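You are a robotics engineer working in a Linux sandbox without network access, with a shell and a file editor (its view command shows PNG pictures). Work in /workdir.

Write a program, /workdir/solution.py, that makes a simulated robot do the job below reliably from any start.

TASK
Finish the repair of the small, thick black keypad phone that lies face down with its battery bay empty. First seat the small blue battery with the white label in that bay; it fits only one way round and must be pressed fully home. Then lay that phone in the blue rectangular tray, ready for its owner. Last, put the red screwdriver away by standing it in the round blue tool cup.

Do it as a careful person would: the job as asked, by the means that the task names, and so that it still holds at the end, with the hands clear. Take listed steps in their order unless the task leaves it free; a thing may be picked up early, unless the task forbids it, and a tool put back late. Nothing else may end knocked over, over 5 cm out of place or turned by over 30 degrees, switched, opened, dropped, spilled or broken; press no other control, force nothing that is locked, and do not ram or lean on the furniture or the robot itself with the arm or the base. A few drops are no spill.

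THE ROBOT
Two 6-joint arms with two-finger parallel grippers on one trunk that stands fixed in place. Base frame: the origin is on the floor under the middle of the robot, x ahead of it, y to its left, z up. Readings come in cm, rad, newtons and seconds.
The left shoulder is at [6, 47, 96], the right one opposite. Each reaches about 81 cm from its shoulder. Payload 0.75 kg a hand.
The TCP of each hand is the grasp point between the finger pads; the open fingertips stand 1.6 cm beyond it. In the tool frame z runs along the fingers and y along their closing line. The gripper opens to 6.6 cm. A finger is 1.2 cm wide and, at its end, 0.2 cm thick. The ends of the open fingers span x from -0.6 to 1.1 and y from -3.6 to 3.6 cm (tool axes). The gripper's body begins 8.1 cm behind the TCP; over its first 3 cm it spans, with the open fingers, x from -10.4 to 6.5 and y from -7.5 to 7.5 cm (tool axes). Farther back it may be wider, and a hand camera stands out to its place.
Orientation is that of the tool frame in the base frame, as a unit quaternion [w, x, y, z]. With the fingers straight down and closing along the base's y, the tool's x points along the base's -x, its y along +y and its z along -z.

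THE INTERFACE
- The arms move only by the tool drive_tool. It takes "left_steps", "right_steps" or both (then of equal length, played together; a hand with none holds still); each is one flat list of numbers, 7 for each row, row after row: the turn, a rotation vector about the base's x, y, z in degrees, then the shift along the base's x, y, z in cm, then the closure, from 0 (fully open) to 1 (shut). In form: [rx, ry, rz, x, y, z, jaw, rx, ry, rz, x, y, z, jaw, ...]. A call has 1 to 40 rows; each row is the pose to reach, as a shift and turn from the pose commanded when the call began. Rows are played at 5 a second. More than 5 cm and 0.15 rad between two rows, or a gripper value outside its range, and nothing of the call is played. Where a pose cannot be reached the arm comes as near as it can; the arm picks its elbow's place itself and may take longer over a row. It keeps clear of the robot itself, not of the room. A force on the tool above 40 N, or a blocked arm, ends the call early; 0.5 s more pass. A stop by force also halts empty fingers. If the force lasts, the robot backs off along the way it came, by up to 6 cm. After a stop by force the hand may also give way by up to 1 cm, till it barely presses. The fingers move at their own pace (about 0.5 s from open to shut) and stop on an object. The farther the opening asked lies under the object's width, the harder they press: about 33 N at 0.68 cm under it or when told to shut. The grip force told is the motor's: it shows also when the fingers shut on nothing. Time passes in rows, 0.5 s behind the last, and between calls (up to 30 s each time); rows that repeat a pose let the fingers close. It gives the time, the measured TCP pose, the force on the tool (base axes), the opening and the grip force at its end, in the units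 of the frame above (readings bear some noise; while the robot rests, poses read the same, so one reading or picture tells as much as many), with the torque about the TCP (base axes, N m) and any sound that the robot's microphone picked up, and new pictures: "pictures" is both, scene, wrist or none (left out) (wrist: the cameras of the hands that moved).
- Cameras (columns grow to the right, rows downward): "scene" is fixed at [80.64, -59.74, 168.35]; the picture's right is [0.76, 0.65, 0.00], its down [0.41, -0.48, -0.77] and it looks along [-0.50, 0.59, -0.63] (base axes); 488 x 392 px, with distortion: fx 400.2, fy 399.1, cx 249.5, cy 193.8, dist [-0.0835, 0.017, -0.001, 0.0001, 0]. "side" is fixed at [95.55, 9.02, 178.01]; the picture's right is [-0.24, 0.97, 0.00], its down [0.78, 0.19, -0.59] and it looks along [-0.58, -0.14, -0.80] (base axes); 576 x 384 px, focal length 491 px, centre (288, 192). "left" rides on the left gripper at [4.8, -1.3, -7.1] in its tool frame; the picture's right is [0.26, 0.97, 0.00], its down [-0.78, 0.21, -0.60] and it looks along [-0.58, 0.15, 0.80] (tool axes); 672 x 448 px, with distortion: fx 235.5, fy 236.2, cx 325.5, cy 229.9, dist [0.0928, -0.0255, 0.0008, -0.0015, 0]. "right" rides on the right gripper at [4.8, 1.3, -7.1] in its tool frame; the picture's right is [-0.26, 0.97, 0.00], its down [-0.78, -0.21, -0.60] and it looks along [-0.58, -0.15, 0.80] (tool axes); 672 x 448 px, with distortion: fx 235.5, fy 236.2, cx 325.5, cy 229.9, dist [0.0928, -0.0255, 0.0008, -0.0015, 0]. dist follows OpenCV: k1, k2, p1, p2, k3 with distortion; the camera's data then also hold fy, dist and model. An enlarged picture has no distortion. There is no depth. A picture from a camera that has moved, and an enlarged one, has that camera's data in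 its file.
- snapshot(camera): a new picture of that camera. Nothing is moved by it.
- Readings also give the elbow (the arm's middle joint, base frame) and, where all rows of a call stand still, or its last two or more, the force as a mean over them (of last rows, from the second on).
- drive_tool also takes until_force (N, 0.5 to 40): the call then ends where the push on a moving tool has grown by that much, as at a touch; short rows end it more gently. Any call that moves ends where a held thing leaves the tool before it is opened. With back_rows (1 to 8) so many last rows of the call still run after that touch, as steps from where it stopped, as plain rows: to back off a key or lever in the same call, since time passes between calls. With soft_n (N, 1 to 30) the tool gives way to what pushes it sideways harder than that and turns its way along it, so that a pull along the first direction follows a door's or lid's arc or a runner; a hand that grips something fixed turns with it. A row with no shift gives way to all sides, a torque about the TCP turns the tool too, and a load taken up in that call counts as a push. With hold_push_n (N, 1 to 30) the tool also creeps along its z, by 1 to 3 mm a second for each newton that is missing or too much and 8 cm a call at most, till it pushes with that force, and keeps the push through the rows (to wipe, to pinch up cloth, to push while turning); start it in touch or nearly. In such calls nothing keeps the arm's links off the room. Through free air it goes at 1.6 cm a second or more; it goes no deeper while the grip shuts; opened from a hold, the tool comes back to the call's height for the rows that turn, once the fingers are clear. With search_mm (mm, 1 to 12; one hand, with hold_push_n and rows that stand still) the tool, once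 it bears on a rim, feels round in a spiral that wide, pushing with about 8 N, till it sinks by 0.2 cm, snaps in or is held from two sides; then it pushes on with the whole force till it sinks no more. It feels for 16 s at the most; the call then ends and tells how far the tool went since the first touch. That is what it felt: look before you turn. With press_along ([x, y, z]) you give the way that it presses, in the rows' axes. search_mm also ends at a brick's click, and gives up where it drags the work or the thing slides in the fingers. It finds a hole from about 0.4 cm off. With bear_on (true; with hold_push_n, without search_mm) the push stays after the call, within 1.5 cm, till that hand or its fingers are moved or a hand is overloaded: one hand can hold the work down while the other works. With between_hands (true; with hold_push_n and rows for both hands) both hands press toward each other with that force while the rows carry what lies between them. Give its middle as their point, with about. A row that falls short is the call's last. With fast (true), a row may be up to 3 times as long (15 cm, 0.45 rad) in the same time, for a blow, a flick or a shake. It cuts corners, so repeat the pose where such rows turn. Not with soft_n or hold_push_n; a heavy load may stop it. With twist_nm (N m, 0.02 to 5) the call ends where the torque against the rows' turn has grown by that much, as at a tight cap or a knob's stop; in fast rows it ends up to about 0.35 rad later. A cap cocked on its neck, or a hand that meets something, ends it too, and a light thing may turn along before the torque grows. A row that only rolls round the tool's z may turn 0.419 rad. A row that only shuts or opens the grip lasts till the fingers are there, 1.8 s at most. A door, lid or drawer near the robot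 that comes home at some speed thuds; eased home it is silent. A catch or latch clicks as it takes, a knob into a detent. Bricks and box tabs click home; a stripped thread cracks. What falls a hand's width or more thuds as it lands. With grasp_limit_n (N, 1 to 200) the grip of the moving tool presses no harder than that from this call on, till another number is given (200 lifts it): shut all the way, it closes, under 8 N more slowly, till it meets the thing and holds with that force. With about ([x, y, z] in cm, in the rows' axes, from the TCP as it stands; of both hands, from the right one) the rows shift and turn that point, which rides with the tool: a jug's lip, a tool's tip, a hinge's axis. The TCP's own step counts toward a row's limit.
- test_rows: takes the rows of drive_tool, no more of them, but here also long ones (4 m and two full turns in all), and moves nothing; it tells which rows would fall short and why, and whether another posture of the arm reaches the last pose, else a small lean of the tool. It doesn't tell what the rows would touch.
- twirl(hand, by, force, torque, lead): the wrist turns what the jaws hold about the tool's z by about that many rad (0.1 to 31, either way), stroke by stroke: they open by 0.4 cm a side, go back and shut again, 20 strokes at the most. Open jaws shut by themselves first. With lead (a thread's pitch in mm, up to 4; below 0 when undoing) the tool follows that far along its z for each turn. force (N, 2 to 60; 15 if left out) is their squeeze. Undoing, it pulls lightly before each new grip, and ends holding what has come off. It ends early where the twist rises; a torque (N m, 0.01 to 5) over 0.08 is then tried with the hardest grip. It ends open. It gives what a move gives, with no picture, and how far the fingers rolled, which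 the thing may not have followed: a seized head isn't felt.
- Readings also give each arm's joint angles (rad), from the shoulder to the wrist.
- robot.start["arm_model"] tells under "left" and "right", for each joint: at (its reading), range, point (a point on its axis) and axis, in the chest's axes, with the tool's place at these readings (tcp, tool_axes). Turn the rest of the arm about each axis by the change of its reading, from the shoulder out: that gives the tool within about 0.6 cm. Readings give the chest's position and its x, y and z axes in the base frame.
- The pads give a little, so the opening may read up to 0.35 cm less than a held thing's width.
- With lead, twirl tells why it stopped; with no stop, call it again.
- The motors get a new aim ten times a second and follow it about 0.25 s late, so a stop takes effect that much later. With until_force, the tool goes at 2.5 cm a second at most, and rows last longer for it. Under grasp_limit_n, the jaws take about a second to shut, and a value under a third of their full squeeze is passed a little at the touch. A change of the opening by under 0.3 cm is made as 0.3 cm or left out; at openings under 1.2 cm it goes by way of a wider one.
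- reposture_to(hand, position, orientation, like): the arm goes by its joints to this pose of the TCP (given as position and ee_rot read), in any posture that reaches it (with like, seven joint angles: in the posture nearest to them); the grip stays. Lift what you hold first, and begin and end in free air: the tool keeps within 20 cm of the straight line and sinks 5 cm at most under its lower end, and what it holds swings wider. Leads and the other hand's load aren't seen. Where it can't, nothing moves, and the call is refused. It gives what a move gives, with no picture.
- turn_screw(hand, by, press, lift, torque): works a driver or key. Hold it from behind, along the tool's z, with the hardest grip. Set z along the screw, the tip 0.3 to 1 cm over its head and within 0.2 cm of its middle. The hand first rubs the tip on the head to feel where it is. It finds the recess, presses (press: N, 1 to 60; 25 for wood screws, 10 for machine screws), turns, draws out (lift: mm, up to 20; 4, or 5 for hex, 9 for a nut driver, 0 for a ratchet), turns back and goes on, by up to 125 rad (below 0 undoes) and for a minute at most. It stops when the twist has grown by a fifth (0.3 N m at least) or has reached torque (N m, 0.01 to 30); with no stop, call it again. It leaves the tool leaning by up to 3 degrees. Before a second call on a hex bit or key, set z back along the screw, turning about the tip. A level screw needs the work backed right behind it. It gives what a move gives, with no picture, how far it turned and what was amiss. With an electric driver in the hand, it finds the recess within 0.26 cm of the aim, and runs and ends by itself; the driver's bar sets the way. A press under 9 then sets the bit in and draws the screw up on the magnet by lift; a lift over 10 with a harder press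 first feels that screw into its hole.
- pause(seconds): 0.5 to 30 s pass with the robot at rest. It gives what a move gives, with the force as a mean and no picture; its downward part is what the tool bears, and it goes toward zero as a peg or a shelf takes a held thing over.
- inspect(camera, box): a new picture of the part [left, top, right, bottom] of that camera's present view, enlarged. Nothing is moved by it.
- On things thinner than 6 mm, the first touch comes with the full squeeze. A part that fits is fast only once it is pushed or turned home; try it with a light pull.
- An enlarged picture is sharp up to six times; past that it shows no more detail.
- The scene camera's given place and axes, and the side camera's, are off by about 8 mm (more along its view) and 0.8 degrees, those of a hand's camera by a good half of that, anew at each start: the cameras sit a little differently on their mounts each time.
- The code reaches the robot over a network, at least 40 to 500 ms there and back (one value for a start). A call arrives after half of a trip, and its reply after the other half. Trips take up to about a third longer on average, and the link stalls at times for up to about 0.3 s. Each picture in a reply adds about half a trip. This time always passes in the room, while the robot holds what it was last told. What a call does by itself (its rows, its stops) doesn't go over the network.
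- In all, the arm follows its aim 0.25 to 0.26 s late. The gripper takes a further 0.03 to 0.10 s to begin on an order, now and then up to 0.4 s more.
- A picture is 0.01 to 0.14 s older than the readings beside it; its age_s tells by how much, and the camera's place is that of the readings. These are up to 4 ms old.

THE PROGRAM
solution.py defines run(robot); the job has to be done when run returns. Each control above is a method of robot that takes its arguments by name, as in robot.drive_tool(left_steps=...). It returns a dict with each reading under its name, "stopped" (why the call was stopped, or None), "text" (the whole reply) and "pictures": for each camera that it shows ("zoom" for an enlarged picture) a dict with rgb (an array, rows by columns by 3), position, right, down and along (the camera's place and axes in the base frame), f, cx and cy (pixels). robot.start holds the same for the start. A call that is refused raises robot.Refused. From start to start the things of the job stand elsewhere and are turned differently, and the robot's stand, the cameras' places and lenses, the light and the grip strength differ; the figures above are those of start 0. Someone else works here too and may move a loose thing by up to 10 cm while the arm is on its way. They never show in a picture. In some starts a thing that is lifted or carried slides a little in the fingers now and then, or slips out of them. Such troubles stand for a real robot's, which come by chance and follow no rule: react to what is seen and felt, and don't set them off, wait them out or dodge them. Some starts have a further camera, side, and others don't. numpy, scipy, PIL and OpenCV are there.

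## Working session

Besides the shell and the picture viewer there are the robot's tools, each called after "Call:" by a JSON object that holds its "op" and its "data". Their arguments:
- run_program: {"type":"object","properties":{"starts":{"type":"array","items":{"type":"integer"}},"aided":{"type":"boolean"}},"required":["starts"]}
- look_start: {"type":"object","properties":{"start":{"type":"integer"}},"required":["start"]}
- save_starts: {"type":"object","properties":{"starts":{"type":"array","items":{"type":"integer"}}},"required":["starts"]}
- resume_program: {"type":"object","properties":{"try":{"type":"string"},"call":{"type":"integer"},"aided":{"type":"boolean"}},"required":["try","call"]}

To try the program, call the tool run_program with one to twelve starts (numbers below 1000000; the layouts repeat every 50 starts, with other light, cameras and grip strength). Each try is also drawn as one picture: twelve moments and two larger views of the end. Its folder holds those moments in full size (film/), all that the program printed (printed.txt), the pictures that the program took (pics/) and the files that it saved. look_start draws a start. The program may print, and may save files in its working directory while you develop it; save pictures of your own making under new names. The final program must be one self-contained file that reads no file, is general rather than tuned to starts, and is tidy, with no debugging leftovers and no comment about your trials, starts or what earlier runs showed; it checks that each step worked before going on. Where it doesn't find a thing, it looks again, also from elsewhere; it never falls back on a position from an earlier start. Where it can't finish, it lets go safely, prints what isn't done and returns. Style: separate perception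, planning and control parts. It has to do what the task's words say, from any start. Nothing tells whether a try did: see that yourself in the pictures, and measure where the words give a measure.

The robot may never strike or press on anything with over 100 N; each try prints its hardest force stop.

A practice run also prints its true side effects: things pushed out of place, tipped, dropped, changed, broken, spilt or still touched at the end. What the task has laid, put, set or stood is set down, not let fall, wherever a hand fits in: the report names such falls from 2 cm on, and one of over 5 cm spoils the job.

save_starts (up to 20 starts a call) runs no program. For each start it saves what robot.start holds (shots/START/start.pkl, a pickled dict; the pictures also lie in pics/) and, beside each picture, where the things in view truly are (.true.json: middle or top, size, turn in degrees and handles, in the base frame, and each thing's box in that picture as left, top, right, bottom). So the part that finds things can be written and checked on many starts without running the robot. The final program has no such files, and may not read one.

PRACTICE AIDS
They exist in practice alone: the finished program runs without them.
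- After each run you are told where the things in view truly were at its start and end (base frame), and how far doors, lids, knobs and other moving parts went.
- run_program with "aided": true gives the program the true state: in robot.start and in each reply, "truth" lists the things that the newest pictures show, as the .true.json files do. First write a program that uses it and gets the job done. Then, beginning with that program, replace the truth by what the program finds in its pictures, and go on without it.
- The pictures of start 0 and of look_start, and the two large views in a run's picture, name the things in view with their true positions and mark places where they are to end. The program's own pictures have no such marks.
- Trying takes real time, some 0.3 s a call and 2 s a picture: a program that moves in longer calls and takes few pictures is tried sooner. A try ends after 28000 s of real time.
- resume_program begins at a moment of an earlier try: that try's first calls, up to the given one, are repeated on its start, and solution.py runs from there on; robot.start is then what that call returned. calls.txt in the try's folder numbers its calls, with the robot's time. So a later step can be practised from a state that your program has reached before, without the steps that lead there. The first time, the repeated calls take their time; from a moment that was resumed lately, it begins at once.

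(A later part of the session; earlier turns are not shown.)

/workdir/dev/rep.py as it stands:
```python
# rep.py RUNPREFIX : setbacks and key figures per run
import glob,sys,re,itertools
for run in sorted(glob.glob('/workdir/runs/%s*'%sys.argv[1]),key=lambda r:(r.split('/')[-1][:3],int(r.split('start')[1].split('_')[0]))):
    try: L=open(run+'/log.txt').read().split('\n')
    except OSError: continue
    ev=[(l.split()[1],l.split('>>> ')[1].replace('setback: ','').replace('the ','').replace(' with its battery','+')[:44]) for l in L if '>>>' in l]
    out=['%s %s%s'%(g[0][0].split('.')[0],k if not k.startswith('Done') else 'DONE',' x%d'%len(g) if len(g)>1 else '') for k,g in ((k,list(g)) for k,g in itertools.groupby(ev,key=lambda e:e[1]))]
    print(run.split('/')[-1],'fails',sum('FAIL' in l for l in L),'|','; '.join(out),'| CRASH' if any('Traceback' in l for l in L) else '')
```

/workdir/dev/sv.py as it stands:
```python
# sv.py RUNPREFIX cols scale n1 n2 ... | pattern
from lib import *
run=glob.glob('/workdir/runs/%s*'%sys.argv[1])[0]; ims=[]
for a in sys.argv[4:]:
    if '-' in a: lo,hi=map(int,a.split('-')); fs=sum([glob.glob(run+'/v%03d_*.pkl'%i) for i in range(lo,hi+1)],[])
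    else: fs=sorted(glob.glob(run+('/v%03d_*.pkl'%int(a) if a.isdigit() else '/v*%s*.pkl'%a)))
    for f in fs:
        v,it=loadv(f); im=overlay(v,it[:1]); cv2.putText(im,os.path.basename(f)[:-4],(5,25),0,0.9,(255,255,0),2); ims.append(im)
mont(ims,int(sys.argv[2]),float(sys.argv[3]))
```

Call:
{"op": "run_program", "data": {"starts": [156,157,163,164,165,166,167,168,169,170,171,172], "aided": false}}

```text
start 156: the program ran to its end; ended at 321 s after 201 calls; force stops 0; side effects: none; picture: runs/031_start156/film.png
truly, at the start (base frame, cm): keypad phone middle [48.4, 3.0, 90.7], turned 2.0 degrees; blue parts tray middle [37.8, 19.6, 91.7], turned 157.0 degrees; red screwdriver middle [37.3, 7.8, 90.5], turned 110.0 degrees; blue tool cup middle [66.1, 12.5, 94.3], turned -90.0 degrees; swivel cap middle [42.7, 9.8, 90.6], turned to -0.0 degrees (shut 0.0, open 360.0); silver middle frame middle [59.6, 36.2, 90.3], turned -2.0 degrees
truly, at the end (base frame, cm): keypad phone middle [37.8, 19.8, 91.1], turned 158.0 degrees; blue parts tray middle [37.8, 19.9, 91.7], turned 158.0 degrees; red screwdriver middle [67.0, 11.3, 95.5], turned 95.0 degrees; blue tool cup middle [66.1, 12.5, 94.3], turned -90.0 degrees; blue battery middle [38.4, 21.3, 91.5], turned 156.0 degrees; silver middle frame middle [59.6, 36.2, 90.3], turned -2.0 degrees
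truly, parts that move: swivel cap turns from 0 (shut) to 360 (open) degrees: -0 at the start, -0 to -0 on the way, -0 at the end; swivel cap turns from 0 (shut) to 360 (open) degrees: -0 at the start, -0 to 1.6 on the way, 1.6 at the end; swivel cap turns from 0 (shut) to 360 (open) degrees: 0 at the start, 0 to 0 on the way, 0 at the end; tweezers leg turns from 0 (shut) to 3 (open) degrees: 3 at the start, 3 to 3 on the way, 3 at the end; power button slides from 0 (shut) to 1 (open) mm: -0 at the start, -0 to -0 on the way, -0 at the end; left board screw turns from 0 (shut) to 1080 (open) degrees: 0 at the start, 0 to 0 on the way, 0 at the end; right board screw turns from 0 (shut) to 1080 (open) degrees: 0 at the start, 0 to 0 on the way, 0 at the end; swivel cap turns from 0 (shut) to 360 (open) degrees: 1.6 at the start, 1.6 to 1.6 on the way, 1.6 at the end
Done: the battery is home, the phone lies in the tray and the screwdriver stands in the cup.

start 157: the program ran to its end; ended at 236 s after 145 calls; force stops 0; side effects: none; picture: runs/031_start157/film.png
truly, at the start (base frame, cm): keypad phone middle [37.0, -6.8, 90.7], turned -124.0 degrees; blue parts tray middle [31.9, 16.0, 91.7], turned 64.0 degrees; red screwdriver middle [45.8, 7.6, 90.5], turned -164.0 degrees; blue tool cup middle [53.8, 12.2, 94.3], turned 17.0 degrees; swivel cap middle [44.2, 13.1, 90.6], turned to -0.0 degrees (shut 0.0, open 360.0); blue battery middle [44.0, -18.0, 90.3], turned -90.0 degrees; phone battery middle [59.2, -7.1, 90.7], turned -36.0 degrees; opened phone middle [59.9, -6.1, 90.8], turned -36.0 degrees; red work mat top [61.3, -17.3, 90.3], turned -90.0 degrees; silver middle frame middle [54.6, 31.2, 90.3], turned -2.0 degrees
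truly, at the end (base frame, cm): keypad phone middle [31.8, 15.9, 91.1], turned -116.0 degrees; blue parts tray middle [31.9, 15.9, 91.7], turned 64.0 degrees; red screwdriver middle [56.0, 11.9, 95.8], turned 85.0 degrees; blue tool cup middle [53.8, 12.2, 94.3], turned 17.0 degrees; blue battery middle [30.4, 16.6, 91.5], turned -116.0 degrees; silver middle frame middle [54.6, 31.2, 90.3], turned -2.0 degrees; old screen middle [61.1, -36.5, 90.1], turned -91.0 degrees; white glue tube middle [62.0, -36.2, 91.4], turned -78.0 degrees; plum 6.5 inch screen guard middle [60.0, -26.4, 90.0], turned -77.0 degrees
truly, parts that move: swivel cap turns from 0 (shut) to 360 (open) degrees: -0 at the start, -0 to -0 on the way, -0 at the end; power button slides from 0 (shut) to 1 (open) mm: -0 at the start, -0 to -0 on the way, -0 at the end; left board screw turns from 0 (shut) to 1080 (open) degrees: 0 at the start, 0 to 0 on the way, 0 at the end; swivel cap turns from 0 (shut) to 360 (open) degrees: -0 at the start, -0 to -0 on the way, -0 at the end; swivel cap turns from 0 (shut) to 360 (open) degrees: 0 at the start, 0 to 0 on the way, 0 at the end; tweezers leg turns from 0 (shut) to 3 (open) degrees: 3 at the start, 3 to 3 on the way, 3 at the end; swivel cap turns from 0 (shut) to 360 (open) degrees: 0.2 at the start, 0.2 to 0.2 on the way, 0.2 at the end; swivel cap turns from 0 (shut) to 360 (open) degrees: 0.2 at the start, 0.2 to 0.2 on the way, 0.2 at the end
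Done: the battery is home, the phone lies in the tray and the screwdriver stands in the cup.

start 163: the program ran to its end; ended at 326 s after 177 calls; force stops 0; side effects: none; picture: runs/031_start163/film.png
truly, at the start (base frame, cm): keypad phone middle [45.4, -4.4, 90.7], turned 101.0 degrees; blue parts tray middle [43.5, 28.8, 91.7], turned 5.0 degrees; red screwdriver middle [45.6, 18.6, 90.5], turned 88.0 degrees; blue tool cup middle [64.3, 8.3, 94.3], turned -91.0 degrees; swivel cap middle [51.4, 18.4, 90.6], turned to -0.0 degrees (shut 0.0, open 360.0); silver middle frame middle [59.6, 31.2, 90.3], turned -2.0 degrees; blue battery middle [49.0, -18.0, 90.3], turned -90.0 degrees
truly, at the end (base frame, cm): keypad phone middle [43.4, 28.8, 91.1], turned 5.0 degrees; blue parts tray middle [43.5, 28.8, 91.7], turned 5.0 degrees; red screwdriver middle [62.2, 8.2, 95.8], turned 77.0 degrees; blue tool cup middle [64.3, 8.3, 94.3], turned -91.0 degrees; blue battery middle [43.5, 27.2, 91.5], turned 5.0 degrees; silver middle frame middle [59.6, 31.2, 90.3], turned -2.0 degrees
truly, parts that move: swivel cap turns from 0 (shut) to 360 (open) degrees: -0 at the start, -0 to -0 on the way, -0 at the end; swivel cap turns from 0 (shut) to 360 (open) degrees: -0 at the start, -0.2 to -0 on the way, -0.2 at the end; swivel cap turns from 0 (shut) to 360 (open) degrees: 0 at the start, 0 to 0 on the way, 0 at the end; tweezers leg turns from 0 (shut) to 3 (open) degrees: 3 at the start, 3 to 3 on the way, 3 at the end; power button slides from 0 (shut) to 1 (open) mm: -0 at the start, -0 to -0 on the way, -0 at the end; left board screw turns from 0 (shut) to 1080 (open) degrees: 0 at the start, 0 to 0 on the way, 0 at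 the end; swivel cap turns from 0 (shut) to 360 (open) degrees: -0.1 at the start, -0.1 to -0.1 on the way, -0.1 at the end; swivel cap turns from 0 (shut) to 360 (open) degrees: -0.1 at the start, -0.1 to -0.1 on the way, -0.1 at the end
Done: the battery is home, the phone lies in the tray and the screwdriver stands in the cup.

start 164: the program ran to its end; ended at 284 s after 169 calls; force stops 0; side effects: none; picture: runs/031_start164/film.png
truly, at the start (base frame, cm): keypad phone middle [40.8, -5.5, 90.7], turned 101.0 degrees; blue parts tray middle [32.9, 17.1, 91.7], turned 52.0 degrees; red screwdriver middle [44.2, 3.3, 90.5], turned -93.0 degrees; blue tool cup middle [61.1, 7.5, 94.3], turned -90.0 degrees; swivel cap middle [38.4, 3.5, 90.6], turned to -0.0 degrees (shut 0.0, open 360.0); blue battery middle [44.0, -18.0, 90.3], turned -90.0 degrees; old screen middle [61.1, -36.5, 90.1], turned -91.0 degrees; white glue tube middle [62.0, -36.1, 91.4], turned -78.0 degrees; torch box lid middle [67.6, -46.6, 95.3], turned to -0.0 degrees (shut 0.0, open 105.0); head torch middle [67.5, -46.8, 92.3], turned -84.0 degrees; silver middle frame middle [54.6, 31.2, 90.3], turned -2.0 degrees; plum 6.5 inch screen guard middle [60.0, -26.4, 90.0], turned -77.0 degrees; clear torch box middle [67.6, -46.7, 92.3], turned -84.0 degrees
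truly, at the end (base frame, cm): keypad phone middle [32.9, 17.1, 91.1], turned -128.0 degrees; blue parts tray middle [32.9, 17.1, 91.7], turned 52.0 degrees; red screwdriver middle [62.2, 5.2, 95.9], turned 30.0 degrees; blue tool cup middle [61.1, 7.5, 94.3], turned -90.0 degrees; blue battery middle [31.7, 18.1, 91.5], turned -128.0 degrees; silver middle frame middle [54.6, 31.2, 90.3], turned -2.0 degrees; old screen middle [61.1, -36.5, 90.1], turned -91.0 degrees; white glue tube middle [62.0, -36.1, 91.4], turned -78.0 degrees; plum 6.5 inch screen guard middle [60.0, -26.4, 90.0], turned -77.0 degrees
truly, parts that move: swivel cap turns from 0 (shut) to 360 (open) degrees: -0 at the start, -0 to -0 on the way, -0 at the end; torch box lid turns from 0 (shut) to 105 (open) degrees: -0 at the start, -0 to -0 on the way, -0 at the end; swivel cap turns from 0 (shut) to 360 (open) degrees: -0 at the start, -0 to -0 on the way, -0 at the end; swivel cap turns from 0 (shut) to 360 (open) degrees: 0 at the start, 0 to 0 on the way, 0 at the end; tweezers leg turns from 0 (shut) to 3 (open) degrees: 3 at the start, 3 to 3 on the way, 3 at the end; left board screw turns from 0 (shut) to 1080 (open) degrees: 0 at the start, 0 to 0 on the way, 0 at the end; right board screw turns from 0 (shut) to 1080 (open) degrees: 0 at the start, 0 to 0 on the way, 0 at the end; SIM tray slides from 0 (shut) to 22 (open) mm: 0 at the start, 0 to 0 on the way, 0 at the end
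Done: the battery is home, the phone lies in the tray and the screwdriver stands in the cup.

start 165: the program ran to its end; ended at 310 s after 156 calls; force stops 0; side effects: none; picture: runs/031_start165/film.png
truly, at the start (base frame, cm): keypad phone middle [30.8, -2.7, 90.7], turned -160.0 degrees; blue parts tray middle [39.9, 25.7, 91.7], turned -51.0 degrees; red screwdriver middle [44.5, 7.0, 90.5], turned 113.0 degrees; blue tool cup middle [61.1, 7.5, 94.3], turned -90.0 degrees; swivel cap middle [49.8, 9.3, 90.6], turned to -0.0 degrees (shut 0.0, open 360.0); blue battery middle [44.0, -18.0, 90.3], turned -90.0 degrees; old screen middle [61.1, -36.5, 90.1], turned -91.0 degrees; white glue tube middle [62.0, -36.1, 91.4], turned -78.0 degrees; torch box lid middle [67.6, -46.6, 95.3], turned to -0.0 degrees (shut 0.0, open 105.0); silver middle frame middle [54.6, 31.2, 90.3], turned -2.0 degrees; head torch middle [67.5, -46.8, 92.3], turned -84.0 degrees; plum 6.5 inch screen guard middle [60.0, -26.4, 90.0], turned -77.0 degrees; clear torch box middle [67.6, -46.7, 92.3], turned -84.0 degrees
truly, at the end (base frame, cm): keypad phone middle [40.0, 25.7, 91.1], turned -51.0 degrees; blue parts tray middle [39.9, 25.7, 91.7], turned -51.0 degrees; red screwdriver middle [63.3, 7.0, 95.9], turned 124.0 degrees; blue tool cup middle [61.1, 7.5, 94.3], turned -90.0 degrees; blue battery middle [38.7, 24.8, 91.5], turned -51.0 degrees; silver middle frame middle [54.6, 31.2, 90.3], turned -2.0 degrees; old screen middle [61.1, -36.5, 90.1], turned -91.0 degrees; white glue tube middle [62.0, -36.1, 91.4], turned -78.0 degrees; plum 6.5 inch screen guard middle [60.0, -26.4, 90.0], turned -77.0 degrees
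truly, parts that move: swivel cap turns from 0 (shut) to 360 (open) degrees: -0 at the start, -0 to -0 on the way, -0 at the end; torch box lid turns from 0 (shut) to 105 (open) degrees: -0 at the start, -0 to -0 on the way, -0 at the end; left board screw turns from 0 (shut) to 1080 (open) degrees: 0 at the start, 0 to 0 on the way, 0 at the end; right board screw turns from 0 (shut) to 1080 (open) degrees: 0 at the start, 0 to 0 on the way, 0 at the end; power button slides from 0 (shut) to 1 (open) mm: -0 at the start, -0 to -0 on the way, -0 at the end; swivel cap turns from 0 (shut) to 360 (open) degrees: -0 at the start, -0 to -0 on the way, -0 at the end; tweezers leg turns from 0 (shut) to 3 (open) degrees: 3 at the start, 3 to 3 on the way, 3 at the end; swivel cap turns from 0 (shut) to 360 (open) degrees: 0 at the start, 0 to 0 on the way, 0 at the end
Done: the battery is home, the phone lies in the tray and the screwdriver stands in the cup.

start 166: the program ran to its end; ended at 252 s after 161 calls; force stops 0; side effects: none; picture: runs/031_start166/film.png
truly, at the start (base frame, cm): keypad phone middle [31.8, -6.1, 90.7], turned -39.0 degrees; blue parts tray middle [38.2, 16.6, 91.7], turned -165.0 degrees; red screwdriver middle [39.7, 5.1, 90.5], turned -96.0 degrees; blue tool cup middle [53.6, 10.0, 94.3], turned 93.0 degrees; swivel cap middle [33.9, 5.8, 90.6], turned to -0.0 degrees (shut 0.0, open 360.0); blue battery middle [44.0, -18.0, 90.3], turned -90.0 degrees; phone battery middle [59.2, -7.1, 90.7], turned -36.0 degrees; silver middle frame middle [54.6, 31.2, 90.3], turned -2.0 degrees; opened phone middle [59.9, -6.1, 90.8], turned -36.0 degrees; red work mat top [61.3, -17.3, 90.3], turned -90.0 degrees
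truly, at the end (base frame, cm): keypad phone middle [38.1, 16.6, 91.1], turned 15.0 degrees; blue parts tray middle [38.2, 16.6, 91.7], turned -165.0 degrees; red screwdriver middle [53.0, 7.2, 96.0], turned 8.0 degrees; blue tool cup middle [53.5, 9.8, 94.3], turned 94.0 degrees; power button middle [39.9, 20.2, 91.1], slid to -0.0 (shut 0.0, open 0.1); blue battery middle [38.5, 15.1, 91.5], turned 15.0 degrees; silver middle frame middle [54.6, 31.2, 90.3], turned -2.0 degrees; old screen middle [61.1, -36.5, 90.1], turned -91.0 degrees; white glue tube middle [62.0, -36.1, 91.4], turned -78.0 degrees; plum 6.5 inch screen guard middle [60.0, -26.4, 90.0], turned -77.0 degrees
truly, parts that move: swivel cap turns from 0 (shut) to 360 (open) degrees: -0 at the start, -0 to -0 on the way, -0 at the end; power button slides from 0 (shut) to 1 (open) mm: -0 at the start, -0 to -0 on the way, -0 at the end; swivel cap turns from 0 (shut) to 360 (open) degrees: -0 at the start, -0 to -0 on the way, -0 at the end; swivel cap turns from 0 (shut) to 360 (open) degrees: 0 at the start, 0 to 0 on the way, 0 at the end; tweezers leg turns from 0 (shut) to 3 (open) degrees: 3 at the start, 3 to 3 on the way, 3 at the end; left board screw turns from 0 (shut) to 1080 (open) degrees: 0 at the start, 0 to 0 on the way, 0 at the end; right board screw turns from 0 (shut) to 1080 (open) degrees: 0 at the start, 0 to 0 on the way, 0 at the end; SIM tray slides from 0 (shut) to 22 (open) mm: 0 at the start, 0 to 0 on the way, 0 at the end
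Done: the battery is home, the phone lies in the tray and the screwdriver stands in the cup.

start 167: the program ran to its end; ended at 313 s after 177 calls; force stops 0; side effects: none; picture: runs/031_start167/film.png
truly, at the start (base frame, cm): keypad phone middle [42.9, -2.1, 90.7], turned 54.0 degrees; blue parts tray middle [34.8, 25.0, 91.7], turned -151.0 degrees; red screwdriver middle [38.9, 7.1, 90.5], turned 73.0 degrees; blue tool cup middle [61.1, 7.5, 94.3], turned -90.0 degrees; swivel cap middle [44.4, 5.4, 90.6], turned to -0.0 degrees (shut 0.0, open 360.0); silver middle frame middle [54.6, 31.2, 90.3], turned -2.0 degrees; blue battery middle [44.0, -18.0, 90.3], turned -90.0 degrees; old screen middle [61.1, -36.5, 90.1], turned -91.0 degrees; white glue tube middle [62.0, -36.1, 91.4], turned -78.0 degrees; torch box lid middle [67.6, -46.6, 95.3], turned to -0.0 degrees (shut 0.0, open 105.0); head torch middle [67.5, -46.8, 92.3], turned -84.0 degrees; plum 6.5 inch screen guard middle [60.0, -26.4, 90.0], turned -77.0 degrees; clear torch box middle [67.6, -46.7, 92.3], turned -84.0 degrees; red peel tab middle [65.7, 27.2, 90.9], turned -161.0 degrees
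truly, at the end (base frame, cm): keypad phone middle [34.7, 24.9, 91.1], turned -152.0 degrees; blue parts tray middle [34.8, 25.0, 91.7], turned -151.0 degrees; red screwdriver middle [61.1, 7.7, 94.9], turned 117.0 degrees; blue tool cup middle [61.1, 7.5, 94.3], turned -90.0 degrees; blue battery middle [33.9, 26.2, 91.5], turned -152.0 degrees; silver middle frame middle [54.6, 31.2, 90.3], turned -2.0 degrees; old screen middle [61.1, -36.5, 90.1], turned -91.0 degrees; white glue tube middle [62.0, -36.1, 91.4], turned -78.0 degrees; plum 6.5 inch screen guard middle [60.0, -26.4, 90.0], turned -77.0 degrees
truly, parts that move: swivel cap turns from 0 (shut) to 360 (open) degrees: -0 at the start, -0 to -0 on the way, -0 at the end; torch box lid turns from 0 (shut) to 105 (open) degrees: -0 at the start, -0 to -0 on the way, -0 at the end; power button slides from 0 (shut) to 1 (open) mm: -0 at the start, -0 to -0 on the way, -0 at the end; swivel cap turns from 0 (shut) to 360 (open) degrees: -0 at the start, -1.5 to -0 on the way, -1.5 at the end; swivel cap turns from 0 (shut) to 360 (open) degrees: 0 at the start, 0 to 0 on the way, 0 at the end; tweezers leg turns from 0 (shut) to 3 (open) degrees: 3 at the start, 3 to 3 on the way, 3 at the end; left board screw turns from 0 (shut) to 1080 (open) degrees: 0 at the start, 0 to 0 on the way, 0 at the end; right board screw turns from 0 (shut) to 1080 (open) degrees: 0 at the start, 0 to 0 on the way, 0 at the end
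Done: the battery is home, the phone lies in the tray and the screwdriver stands in the cup.

start 168: the program ran to its end; ended at 328 s after 181 calls; force stops 0; side effects: none; picture: runs/031_start168/film.png
truly, at the start (base frame, cm): keypad phone middle [40.9, -4.7, 90.7], turned -114.0 degrees; blue parts tray middle [31.5, 22.2, 91.7], turned 28.0 degrees; red screwdriver middle [47.8, 15.7, 90.5], turned -72.0 degrees; blue tool cup middle [61.1, 7.5, 94.3], turned -90.0 degrees; swivel cap middle [42.3, 13.9, 90.6], turned to -0.0 degrees (shut 0.0, open 360.0); blue battery middle [44.0, -18.0, 90.3], turned -90.0 degrees; old screen middle [61.1, -36.5, 90.1], turned -91.0 degrees; white glue tube middle [62.0, -36.1, 91.4], turned -78.0 degrees; torch box lid middle [67.6, -46.6, 95.3], turned to -0.0 degrees (shut 0.0, open 105.0); silver middle frame middle [54.6, 31.2, 90.3], turned -2.0 degrees; head torch middle [67.5, -46.8, 92.3], turned -84.0 degrees; plum 6.5 inch screen guard middle [60.0, -26.4, 90.0], turned -77.0 degrees; clear torch box middle [67.6, -46.7, 92.3], turned -84.0 degrees
truly, at the end (base frame, cm): keypad phone middle [31.5, 22.2, 91.1], turned 28.0 degrees; blue parts tray middle [31.5, 22.2, 91.7], turned 28.0 degrees; red screwdriver middle [62.2, 5.2, 96.0], turned 40.0 degrees; blue tool cup middle [61.1, 7.5, 94.3], turned -90.0 degrees; blue battery middle [32.2, 20.8, 91.5], turned 28.0 degrees; silver middle frame middle [54.6, 31.2, 90.3], turned -2.0 degrees; old screen middle [61.1, -36.5, 90.1], turned -91.0 degrees; white glue tube middle [62.0, -36.1, 91.4], turned -78.0 degrees; plum 6.5 inch screen guard middle [60.0, -26.4, 90.0], turned -77.0 degrees
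truly, parts that move: swivel cap turns from 0 (shut) to 360 (open) degrees: -0 at the start, -0 to -0 on the way, -0 at the end; torch box lid turns from 0 (shut) to 105 (open) degrees: -0 at the start, -0 to -0 on the way, -0 at the end; power button slides from 0 (shut) to 1 (open) mm: -0 at the start, -0 to -0 on the way, -0 at the end; swivel cap turns from 0 (shut) to 360 (open) degrees: -0 at the start, -0 to 1.2 on the way, 1.2 at the end; swivel cap turns from 0 (shut) to 360 (open) degrees: 0 at the start, 0 to 0 on the way, 0 at the end; tweezers leg turns from 0 (shut) to 3 (open) degrees: 3 at the start, 3 to 3 on the way, 3 at the end; swivel cap turns from 0 (shut) to 360 (open) degrees: 1.2 at the start, 1.2 to 1.2 on the way, 1.2 at the end; swivel cap turns from 0 (shut) to 360 (open) degrees: 1.2 at the start, 1.2 to 1.2 on the way, 1.2 at the end
Done: the battery is home, the phone lies in the tray and the screwdriver stands in the cup.

start 169: the program ran to its end; ended at 255 s after 176 calls; force stops 0; side effects: none; picture: runs/031_start169/film.png
truly, at the start (base frame, cm): keypad phone middle [33.8, -7.5, 90.7], turned 31.0 degrees; blue parts tray middle [32.0, 17.6, 91.7], turned 177.0 degrees; red screwdriver middle [42.6, 19.6, 90.5], turned -16.0 degrees; blue tool cup middle [61.1, 7.5, 94.3], turned -90.0 degrees; swivel cap middle [41.0, 14.1, 90.6], turned to -0.0 degrees (shut 0.0, open 360.0); silver middle frame middle [54.6, 31.2, 90.3], turned -2.0 degrees; blue battery middle [44.0, -18.0, 90.3], turned -90.0 degrees; old screen middle [61.1, -36.5, 90.1], turned -91.0 degrees; white glue tube middle [62.0, -36.1, 91.4], turned -78.0 degrees; torch box lid middle [67.6, -46.6, 95.3], turned to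 -0.0 degrees (shut 0.0, open 105.0); head torch middle [67.5, -46.8, 92.3], turned -84.0 degrees; plum 6.5 inch screen guard middle [60.0, -26.4, 90.0], turned -77.0 degrees; clear torch box middle [67.6, -46.7, 92.3], turned -84.0 degrees
truly, at the end (base frame, cm): keypad phone middle [32.0, 17.6, 91.1], turned -3.0 degrees; blue parts tray middle [32.0, 17.6, 91.7], turned 177.0 degrees; red screwdriver middle [61.7, 5.5, 95.8], turned 21.0 degrees; blue tool cup middle [61.1, 7.5, 94.3], turned -90.0 degrees; blue battery middle [31.9, 16.0, 91.5], turned -3.0 degrees; silver middle frame middle [54.6, 31.2, 90.3], turned -2.0 degrees; old screen middle [61.1, -36.5, 90.1], turned -91.0 degrees; white glue tube middle [62.0, -36.1, 91.4], turned -78.0 degrees; plum 6.5 inch screen guard middle [60.0, -26.4, 90.0], turned -77.0 degrees
truly, parts that move: swivel cap turns from 0 (shut) to 360 (open) degrees: -0 at the start, -0 to -0 on the way, -0 at the end; torch box lid turns from 0 (shut) to 105 (open) degrees: -0 at the start, -0 to -0 on the way, -0 at the end; swivel cap turns from 0 (shut) to 360 (open) degrees: -0 at the start, -0 to -0 on the way, -0 at the end; swivel cap turns from 0 (shut) to 360 (open) degrees: 0 at the start, 0 to 0 on the way, 0 at the end; left board screw turns from 0 (shut) to 1080 (open) degrees: 0 at the start, 0 to 0 on the way, 0 at the end; right board screw turns from 0 (shut) to 1080 (open) degrees: 0 at the start, 0 to 0 on the way, 0 at the end; tweezers leg turns from 0 (shut) to 3 (open) degrees: 3 at the start, 3 to 3 on the way, 3 at the end; power button slides from 0 (shut) to 1 (open) mm: -0 at the start, -0 to -0 on the way, -0 at the end
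Done: the battery is home, the phone lies in the tray and the screwdriver stands in the cup.

start 170: the program ran to its end; ended at 245 s after 153 calls; force stops 0; side effects: none; picture: runs/031_start170/film.png
truly, at the start (base frame, cm): keypad phone middle [33.1, -6.3, 90.7], turned 43.0 degrees; blue parts tray middle [38.2, 31.6, 91.7], turned 148.0 degrees; red screwdriver middle [32.5, 5.8, 90.5], turned 118.0 degrees; blue tool cup middle [54.0, 8.2, 94.3], turned 0.0 degrees; swivel cap middle [37.6, 8.5, 90.6], turned to -0.0 degrees (shut 0.0, open 360.0); blue battery middle [44.0, -18.0, 90.3], turned -90.0 degrees; silver middle frame middle [54.6, 31.2, 90.3], turned -2.0 degrees; phone battery middle [59.2, -7.1, 90.7], turned -36.0 degrees; opened phone middle [59.9, -6.1, 90.8], turned -36.0 degrees; red work mat top [61.3, -17.3, 90.3], turned -90.0 degrees
truly, at the end (base frame, cm): keypad phone middle [38.1, 31.6, 91.1], turned 148.0 degrees; blue parts tray middle [38.2, 31.6, 91.7], turned 148.0 degrees; red screwdriver middle [53.7, 8.2, 94.9], turned -146.0 degrees; blue tool cup middle [54.0, 8.2, 94.3], turned 0.0 degrees; blue battery middle [39.0, 32.9, 91.5], turned 148.0 degrees; silver middle frame middle [54.6, 31.2, 90.3], turned -2.0 degrees; old screen middle [61.1, -36.5, 90.1], turned -91.0 degrees; white glue tube middle [62.0, -36.1, 91.4], turned -78.0 degrees; plum 6.5 inch screen guard middle [60.0, -26.4, 90.0], turned -77.0 degrees
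truly, parts that move: swivel cap turns from 0 (shut) to 360 (open) degrees: -0 at the start, -0 to -0 on the way, -0 at the end; power button slides from 0 (shut) to 1 (open) mm: -0 at the start, -0 to -0 on the way, -0 at the end; left board screw turns from 0 (shut) to 1080 (open) degrees: 0 at the start, 0 to 0 on the way, 0 at the end; swivel cap turns from 0 (shut) to 360 (open) degrees: -0 at the start, -0 to 2.1 on the way, 2.1 at the end; swivel cap turns from 0 (shut) to 360 (open) degrees: 0 at the start, 0 to 0 on the way, 0 at the end; tweezers leg turns from 0 (shut) to 3 (open) degrees: 3 at the start, 3 to 3 on the way, 3 at the end; swivel cap turns from 0 (shut) to 360 (open) degrees: 2.1 at the start, 2.1 to 2.1 on the way, 2.1 at the end; swivel cap turns from 0 (shut) to 360 (open) degrees: 2.1 at the start, 2.1 to 2.1 on the way, 2.1 at the end
Done: the battery is home, the phone lies in the tray and the screwdriver stands in the cup.

start 171: the program ran to its end; ended at 319 s after 171 calls; force stops 0; side effects: none; picture: runs/031_start171/film.png
truly, at the start (base frame, cm): keypad phone middle [36.2, -11.6, 90.7], turned -145.0 degrees; blue parts tray middle [38.3, 18.7, 91.7], turned -80.0 degrees; red screwdriver middle [43.1, 6.3, 90.5], turned 128.0 degrees; blue tool cup middle [66.1, 7.5, 94.3], turned -90.0 degrees; swivel cap middle [47.6, 9.8, 90.6], turned to -0.0 degrees (shut 0.0, open 360.0); blue battery middle [49.0, -18.0, 90.3], turned -90.0 degrees
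truly, at the end (base frame, cm): keypad phone middle [38.2, 18.6, 91.1], turned -80.0 degrees; blue parts tray middle [38.3, 18.7, 91.7], turned -80.0 degrees; red screwdriver middle [63.6, 8.2, 95.9], turned 93.0 degrees; blue tool cup middle [66.1, 7.5, 94.3], turned -90.0 degrees; blue battery middle [36.7, 18.4, 91.5], turned -80.0 degrees; silver middle frame middle [59.6, 31.2, 90.3], turned -2.0 degrees
truly, parts that move: swivel cap turns from 0 (shut) to 360 (open) degrees: -0 at the start, -0 to -0 on the way, -0 at the end; power button slides from 0 (shut) to 1 (open) mm: -0 at the start, -0 to -0 on the way, -0 at the end; right board screw turns from 0 (shut) to 1080 (open) degrees: 0 at the start, 0 to 0 on the way, 0 at the end; swivel cap turns from 0 (shut) to 360 (open) degrees: -0 at the start, -0 to -0 on the way, -0 at the end; swivel cap turns from 0 (shut) to 360 (open) degrees: 0 at the start, 0 to 0 on the way, 0 at the end; tweezers leg turns from 0 (shut) to 3 (open) degrees: 3 at the start, 3 to 3 on the way, 3 at the end; swivel cap turns from 0 (shut) to 360 (open) degrees: 0.9 at the start, 0.9 to 0.9 on the way, 0.9 at the end; swivel cap turns from 0 (shut) to 360 (open) degrees: 1.1 at the start, 1.1 to 1.1 on the way, 1.1 at the end
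Done: the battery is home, the phone lies in the tray and the screwdriver stands in the cup.

start 172: the program ran to its end; ended at 917 s after 622 calls; force stops 0; side effects: tool cup tipped; tool cup was pushed out of place; picture: runs/031_start172/film.png
truly, at the start (base frame, cm): keypad phone middle [45.1, -8.4, 90.7], turned 158.0 degrees; blue parts tray middle [37.1, 17.4, 91.7], turned -42.0 degrees; red screwdriver middle [46.2, 3.6, 90.5], turned 62.0 degrees; blue tool cup middle [64.2, 3.6, 94.3], turned 2.0 degrees; swivel cap middle [51.3, 0.9, 90.6], turned to -0.0 degrees (shut 0.0, open 360.0); blue battery middle [49.0, -23.0, 90.3], turned -90.0 degrees
truly, at the end (base frame, cm): keypad phone middle [37.2, 17.5, 91.1], turned -44.0 degrees; blue parts tray middle [37.1, 17.4, 91.7], turned -42.0 degrees; red screwdriver middle [56.1, -1.9, 90.8], turned 107.0 degrees; blue tool cup middle [57.6, -1.1, 93.6], turned -60.0 degrees; blue battery middle [36.1, 16.3, 91.5], turned -43.0 degrees; power button middle [41.2, 17.8, 91.1], slid to -0.0 (shut 0.0, open 0.1); silver middle frame middle [59.6, 26.2, 90.3], turned -2.0 degrees
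truly, parts that move: swivel cap turns from 0 (shut) to 360 (open) degrees: -0 at the start, -0 to 16.1 on the way, 16.1 at the end; swivel cap turns from 0 (shut) to 360 (open) degrees: -0 at the start, -0 to -0 on the way, -0 at the end; swivel cap turns from 0 (shut) to 360 (open) degrees: 0 at the start, 0 to 0 on the way, 0 at the end; tweezers leg turns from 0 (shut) to 3 (open) degrees: 3 at the start, 3 to 3 on the way, 3 at the end; power button slides from 0 (shut) to 1 (open) mm: -0 at the start, -0 to -0 on the way, -0 at the end; left board screw turns from 0 (shut) to 1080 (open) degrees: 0 at the start, 0 to 0 on the way, 0 at the end; swivel cap turns from 0 (shut) to 360 (open) degrees: 0.9 at the start, 0.9 to 0.9 on the way, 0.9 at the end; swivel cap turns from 0 (shut) to 360 (open) degrees: 1 at the start, 1 to 1 on the way, 1 at the end
Not done: standing the screwdriver in the cup; cannot find the cup
```

```bash
cd /workdir/dev; python rep.py 031; grep -n -E "PLAN scr" ../runs/031_start172/log.txt | head -3; awk '/PLAN screwdriver/{f=1} f' ../runs/031_start172/log.txt | cut -c1-200 | grep -v "    slide" | head -110
```

```text
031_start156 fails 4 | 26 phone has moved; 320 DONE 
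031_start157 fails 1 | 235 DONE 
031_start163 fails 0 | 324 DONE 
031_start164 fails 2 | 283 DONE 
031_start165 fails 1 | 218 screwdriver slipped out of fingers; 307 DONE 
031_start166 fails 2 | 252 DONE 
031_start167 fails 0 | 311 DONE 
031_start168 fails 1 | 326 DONE 
031_start169 fails 0 | 137 phone+ slipped out of fingers; 254 DONE 
031_start170 fails 1 | 244 DONE 
031_start171 fails 3 | 317 DONE 
031_start172 fails 126 | 33 phone has moved; 345 screwdriver is not in cup; 422 no hand gets there; 458 screwdriver cannot be seen from near x2; 688 cannot find cup x3; 912 Not done: standing screwdriver in cup; canno 
191:135  197.3 PLAN screwdriver left cost 1.1 y -3.8 tilt 30 roll 0 cam +1 goal tilt 30
200:142  214.2 PLAN screwdriver left cost 0.9 y -3.8 tilt 30 roll 0 cam +1 goal tilt 30
230:167  255.3 PLAN screwdriver right cost 2.5 y -4.4 tilt -12 roll 0 cam +1 goal tilt 86
135  197.3 PLAN screwdriver left cost 1.1 y -3.8 tilt 30 roll 0 cam +1 goal tilt 30
136  207.7   viewpoint ['screwdr'] [-2.14  0.    4.  ]
137  214.2   travel left [47.32  0.76 95.93] err [-0.16  0.01 -0.46] 2.4 q [-0.91  0.86  0.81  0.23  1.02 -0.52]
138  214.2 v047_Screwd doubt 2.0 sup 0.86 seen 1.00 delta [ 1.05  0.99 -0.41 -1.83  0.08 -0.07] 
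138  214.2   lean left [ 3.16  0.48 -2.6 ] dz 0.34
140  214.2 v048_Cup doubt 2.0 sup 1.00 seen 1.00 delta [ 0.14  0.13  0.32 -0.52  0.5   0.27] 
140  214.2   watch []
142  214.2 v049_Tray doubt 2.0 sup 0.84 seen 1.00 delta [ 0.01  0.05 -0.06 -0.04  0.17 -0.  ] 
142  214.2   watch []
142  214.2 PLAN screwdriver left cost 0.9 y -3.8 tilt 30 roll 0 cam +1 goal tilt 30
143  217.1   viewpoint ['screwdr'] [0.  0.  1.5]
144  219.1   travel left [48.97  2.25 93.43] err [ 0.06  0.03 -0.35] 0.3 q [-0.86  0.84  0.96  0.23  0.82 -0.51]
145  219.1 v050_Screwd doubt 0.8 sup 0.86 seen 0.97 delta [-0.08  0.11  0.42  1.26  0.09  1.68] 
145  219.1   lean left [ 2.66 -0.72 -4.26] dz 0.00
149  225.3   settle [0.05 0.05 0.07] 0.3 h 1.60
153  231.3   settle [ 0.04  0.09 -0.  ] 0.4 h 0.03
154  232.4   GRIP 0.68
157  235.6 v051_held sup 0.74 seen 1.00 delta [ 0.03  0.05  0.17  1.01 -0.05  0.17]
158  241.6   travel left [41.   -4.36 94.31] err [-0.18  0.04  0.54] 1.8 q [-0.9   0.82  0.93 -0.3   0.87  0.46]
159  241.6 v052_held sup 0.77 seen 1.00 delta [-0.07  0.09  0.02  0.01 -0.12  0.06]
160  244.7   settle [0.   0.02 0.15] 0.5 h 0.86
164  250.4   settle [ 0.03 -0.05  0.25] 0.2 h 0.36
165  251.6 LET GO
167  255.3 PLAN screwdriver right cost 2.5 y -4.4 tilt -12 roll 0 cam +1 goal tilt 86
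169  265.8   travel left [ 25.    40.89 113.  ] err [ 0.62 -0.32  1.77] 1.6 q [-0.3  -0.26  1.52 -0.02  1.88 -0.37]
170  266.8   viewpoint ['screwdr'] [0. 0. 4.]
171  275.3   travel right [41.45 -6.07 95.64] err [-0.11 -0.13  0.02] 1.1 q [0.78 0.89 0.68 0.2  1.56 2.11]
172  275.3 v053_Screwd doubt 2.0083635527704677 sup 0.97 seen 1.00 delta [ 0.11 -1.19  0.18  1.44  0.15  2.38] 
172  275.3   lean right [ 0.7  -5.58  0.57] dz -0.20
174  275.3 v054_Cup doubt 2.0 sup 1.00 seen 1.00 delta [ 0.12  0.1   0.26 -0.35  0.35 -0.06] 
174  275.3   watch []
176  275.3 v055_Tray doubt 2.0 sup 0.84 seen 1.00 delta [ 0.04  0.07 -0.1  -0.03  0.03 -0.16] 
176  275.3   watch []
176  275.3 PLAN screwdriver right cost 2.5 y -4.4 tilt -12 roll 0 cam +1 goal tilt 86
177  277.9   viewpoint ['screwdr'] [0.  0.  1.5]
178  279.8   travel right [42.12 -7.25 93.14] err [-0.09  0.05  0.04] 0.4 q [0.75 0.87 0.8  0.24 1.46 2.01]
179  279.8 v056_Screwd doubt 0.8 sup 1.00 seen 0.90 delta [-0.02  0.06  0.19  1.21  0.04 -0.27] 
179  279.8   lean right [-0.45 -5.97  0.63] dz -0.28
180  281.2   settle [-0.05  0.05 -0.04] 1.4 h 1.50
184  287.3   settle [ 0.01 -0.07  0.08] 0.2 h 0.12
185  288.5   GRIP 0.72
187  290.3 v057_held sup 0.84 seen 0.86 delta [ 0.03 -0.04  0.05  0.74 -0.   -0.26]
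187  290.3 PLAN screwdriver right cost 2.0 y -4.4 tilt -11 roll 0 cam +1 goal tilt 87
187  290.3   viewpoint ['cup'] [-15.31   6.12   2.  ]
189  301.9   travel right [ 46.09   7.04 102.95] err [ 0.18  0.42 -0.14] 2.8 q [ 1.12  0.86  0.92 -1.31  0.71  1.54]
190  301.9 v058_Cup doubt 4.337739430890303 sup 0.93 seen 1.00 delta [ 2.73 -2.41  0.43 -0.3  -4.   -1.14] 
190  301.9   lean right [ 0.14 -2.01  0.62] dz 0.79
191  301.9 v059_held sup 0.86 seen 0.86 delta [-0.09  0.12  0.09  0.27  0.01 -0.21]
191  301.9 PLAN screwdriver right cost 1.8 y -4.6 tilt -11 roll 0 cam +1 goal tilt 87
191  301.9   viewpoint ['cup'] [-14.81   5.92   2.  ]
192  306.0   travel right [ 48.29   4.53 103.07] err [ 0.01 -0.09 -0.4 ] 0.5 q [ 1.08  0.83  1.08 -1.6   0.7   1.82]
193  306.0 v060_Cup doubt 4.256086027659956 sup 0.99 seen 1.00 delta [ 0.51  0.07  0.59  0.7  -1.14  2.05] 
193  306.0   lean right [-0.51 -0.84  0.63] dz 0.52
194  306.0 v061_held sup 0.85 seen 0.86 delta [-0.01 -0.01  0.04  0.71 -0.03 -0.13]
194  306.0 PLAN screwdriver right cost 1.9 y -4.5 tilt -10 roll 0 cam +1 goal tilt 88
195  314.2   travel right [ 63.34  -1.48 110.24] err [0.23 0.14 0.01] 0.5 q [ 0.78  0.96  0.71 -1.65  0.43  1.69]
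197  314.2 v062_Cup doubt 2.0 sup 1.00 seen 0.95 delta [ 0.15  0.12  0.29 -0.28  0.21 -0.74] 
197  314.2   watch []
198  314.2 v063_held sup 0.79 seen 0.86 delta [ 0.01 -0.02  0.01 -0.34 -0.01  0.23]
198  314.2   settle [0.18 0.15 0.02] 0.3 h 10.04
203  325.2   settle [0.07 0.04 0.66] 0.9 h 1.50
204  326.4 LET GO
207  345.2   travel right [ 25.   -40.89 113.  ] err [0.38 0.08 1.41] 1.0 q [ 0.31 -0.28  1.56 -0.    1.86  0.33]
209  345.2 >>> setback: the screwdriver is not in the cup
212  346.8 v064_Cup_FAIL doubt 2.0
218  346.8 v065_Screwd_FAIL doubt 2.0
219  346.8 v066_Screwd_FAIL doubt 2.0
220  346.8 v067_Screwd_FAIL doubt 2.0
223  346.8 v068_Screwd_FAIL doubt 2.0
232  346.8 v069_Screwd_FAIL doubt 2.0
233  346.8 v070_Screwd_FAIL doubt 2.0
234  346.8 v071_Screwd_FAIL doubt 2.0
237  346.8 v072_Screwd_FAIL doubt 2.0
244  379.2   travel left [ 32.   28.2 110. ] err [-0.02  0.13 -0.5 ] 1.0 q [-0.68 -0.03  1.51  0.09  1.51 -0.75]
247  387.2   travel left [ 32.    9.4 110. ] err [-0.02  0.02  0.2 ] 0.7 q [-1.03  0.46  0.89  0.15  1.65 -1.09]
250  392.4 FORCE left [-12.0, 12.4, -12.8]
250  392.4   travel left [ 42.   14.1 110. ] err [-0.04  0.08  0.1 ] 0.2 q [-0.78  0.58  0.72  0.11  1.69 -0.84]
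252  392.4 v073_Screwd_FAIL doubt 2.0
253  392.4 v074_Screwd_FAIL doubt 2.0
254  392.4 v075_Screwd_FAIL doubt 2.0
255  392.4 v076_Screwd_FAIL doubt 2.0
257  402.6   travel left [ 44.    30.55 110.  ] err [ 0.23 -0.03 -0.06] 0.5 q [-0.43  0.27  1.16  0.04  1.52 -0.51]
259  409.0   travel left [ 25.    40.89 113.  ] err [0.06 0.06 0.46] 0.3 q [-0.26 -0.3   1.59 -0.05  1.84 -0.35]
261  414.1   travel right [ 32.  -28.2 110. ] err [ 0.02  0.14 -0.41] 1.0 q [ 0.7  -0.01  1.51 -0.12  1.51  0.71]
263  414.1 v077_Screwd_FAIL doubt 2.0
265  422.9   travel right [ 32.   -9.4 110. ] err [-0.09 -0.22  0.22] 0.6 q [ 1.03  0.47  0.9  -0.16  1.66  1.02]
267  422.9 v078_Screwd doubt 2.0 sup 0.89 seen 1.00 delta [-0.03 -0.58  0.38 -0.65  0.11 -0.61] 
268  422.9 v079_Screwd_FAIL doubt 2.0
268  422.9   lean right [ 1.08 -6.7   0.59] dz -1.47
268  422.9 >>> setback: no hand gets there
268  422.9 PLAN screwdriver right cost 4.3 y -4.4 tilt -24 roll 0 cam +1 goal tilt 80
269  426.7   viewpoint ['screwdr'] [0. 0. 4.]
270  433.1   travel right [51.05 -4.93 95.56] err [-0.97 -0.89 -0.48] 3.2 q [ 0.8   1.04  0.38 -0.14  1.5  -2.61]
271  433.1 v080_Screwd_FAIL doubt 2.119124906977572
273  433.1   watch []
274  433.1   viewpoint ['screwdr'] [0. 0. 6.]
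275  438.8   travel right [51.05 -4.93 97.56] err [-1.02 -1.12 -1.02] 0.7 q [ 0.79  0.96  0.49 -0.14  1.43 -2.63]
276  438.8 v081_Screwd_FAIL doubt 2.3633806766342933
278  438.8   watch []
279  438.8   viewpoint ['screwdr'] [ 0.   -2.14  8.  ]
280  444.5   travel right [51.05 -7.07 99.56] err [-0.76 -0.63 -0.82] 0.2 q [ 0.77  0.91  0.5  -0.13  1.46 -2.64]
281  444.5 v082_Screwd_FAIL doubt 2.7416986096766505
283  444.5   watch []
285  444.5 v083_Screwd_FAIL doubt 2.0
287  458.8   travel right [ 25.   -40.89 113.  ] err [0.59 0.01 1.82] 4.1 q [ 0.29 -0.14  1.38  0.01  2.08  0.32]
287  458.8 >>> setback: the screwdriver cannot be seen from near
291  458.8 v084_Screwd_FAIL doubt 2.0
292  458.8 v085_Screwd_FAIL doubt 2.0
293  458.8 v086_Screwd_FAIL doubt 2.0
295  458.8 v087_Screwd_FAIL doubt 2.0
```

View /workdir/runs/031_start172/film.png

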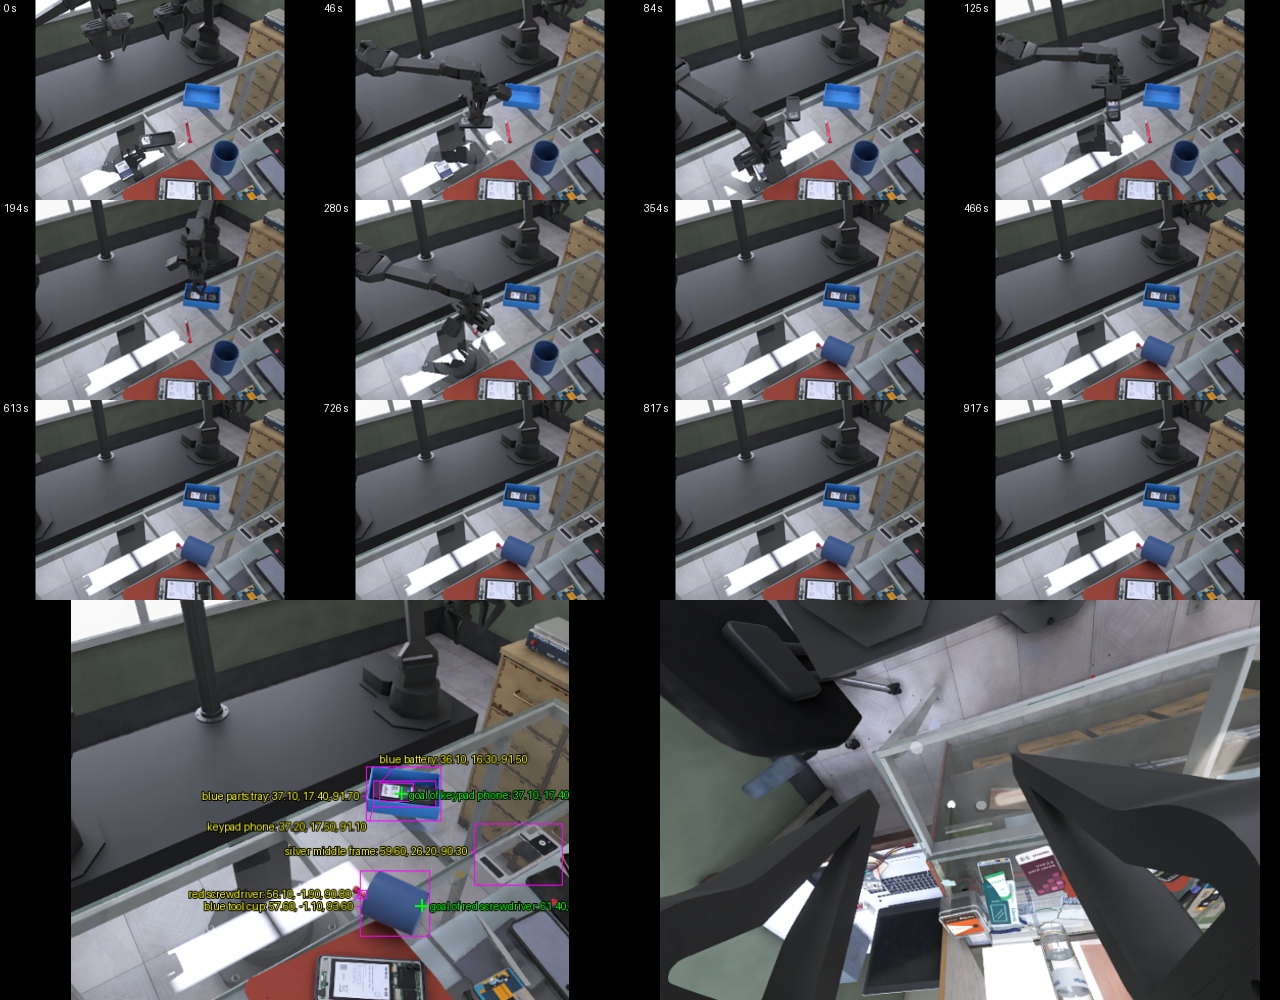

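```bash
cd /workdir/dev; awk '$1>=187 && $1<=209' ../runs/031_start172/log.txt | cut -c1-200; sed -n 195,210p ../runs/031_start172/calls.txt | cut -c1-250; python sv.py 031_start172 3 0.7 58 60 62 63 64
```

```text
187  290.3 v057_held sup 0.84 seen 0.86 delta [ 0.03 -0.04  0.05  0.74 -0.   -0.26]
187  290.3 PLAN screwdriver right cost 2.0 y -4.4 tilt -11 roll 0 cam +1 goal tilt 87
187  290.3   viewpoint ['cup'] [-15.31   6.12   2.  ]
189  301.9   travel right [ 46.09   7.04 102.95] err [ 0.18  0.42 -0.14] 2.8 q [ 1.12  0.86  0.92 -1.31  0.71  1.54]
190  301.9 v058_Cup doubt 4.337739430890303 sup 0.93 seen 1.00 delta [ 2.73 -2.41  0.43 -0.3  -4.   -1.14] 
190  301.9   lean right [ 0.14 -2.01  0.62] dz 0.79
191  301.9 v059_held sup 0.86 seen 0.86 delta [-0.09  0.12  0.09  0.27  0.01 -0.21]
191  301.9 PLAN screwdriver right cost 1.8 y -4.6 tilt -11 roll 0 cam +1 goal tilt 87
191  301.9   viewpoint ['cup'] [-14.81   5.92   2.  ]
192  306.0   travel right [ 48.29   4.53 103.07] err [ 0.01 -0.09 -0.4 ] 0.5 q [ 1.08  0.83  1.08 -1.6   0.7   1.82]
193  306.0 v060_Cup doubt 4.256086027659956 sup 0.99 seen 1.00 delta [ 0.51  0.07  0.59  0.7  -1.14  2.05] 
193  306.0   lean right [-0.51 -0.84  0.63] dz 0.52
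194  306.0 v061_held sup 0.85 seen 0.86 delta [-0.01 -0.01  0.04  0.71 -0.03 -0.13]
194  306.0 PLAN screwdriver right cost 1.9 y -4.5 tilt -10 roll 0 cam +1 goal tilt 88
195  314.2   travel right [ 63.34  -1.48 110.24] err [0.23 0.14 0.01] 0.5 q [ 0.78  0.96  0.71 -1.65  0.43  1.69]
197  314.2 v062_Cup doubt 2.0 sup 1.00 seen 0.95 delta [ 0.15  0.12  0.29 -0.28  0.21 -0.74] 
197  314.2   watch []
198  314.2 v063_held sup 0.79 seen 0.86 delta [ 0.01 -0.02  0.01 -0.34 -0.01  0.23]
198  314.2   settle [0.18 0.15 0.02] 0.3 h 10.04
199  319.0     slide [-0.21 -0.05  0.31] 0.6
200  320.9     slide [-0.11 -0.1   0.71] 0.8
201  322.4     slide [-0.07  0.    0.7 ] 0.6
202  323.8     slide [-0.01 -0.02  0.68] 0.7
203  325.2     slide [0.07 0.04 0.66] 0.9
203  325.2   settle [0.07 0.04 0.66] 0.9 h 1.50
204  326.4 LET GO
205  334.3     slide [-0.   -0.05 -1.79] 1.7
207  345.2   travel right [ 25.   -40.89 113.  ] err [0.38 0.08 1.41] 1.0 q [ 0.31 -0.28  1.56 -0.    1.86  0.33]
209  345.2 >>> setback: the screwdriver is not in the cup
195 314.2 s drive_tool
196 314.3 s inspect
197 314.5 s inspect
198 314.6 s inspect
199 319.0 s drive_tool
200 320.9 s drive_tool
201 322.4 s drive_tool
202 323.8 s drive_tool
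203 325.2 s drive_tool
204 326.4 s drive_tool
205 334.3 s drive_tool
206 342.9 s drive_tool
207 345.2 s drive_tool
208 345.3 s inspect
209 345.5 s inspect
210 346.8 s drive_tool
```

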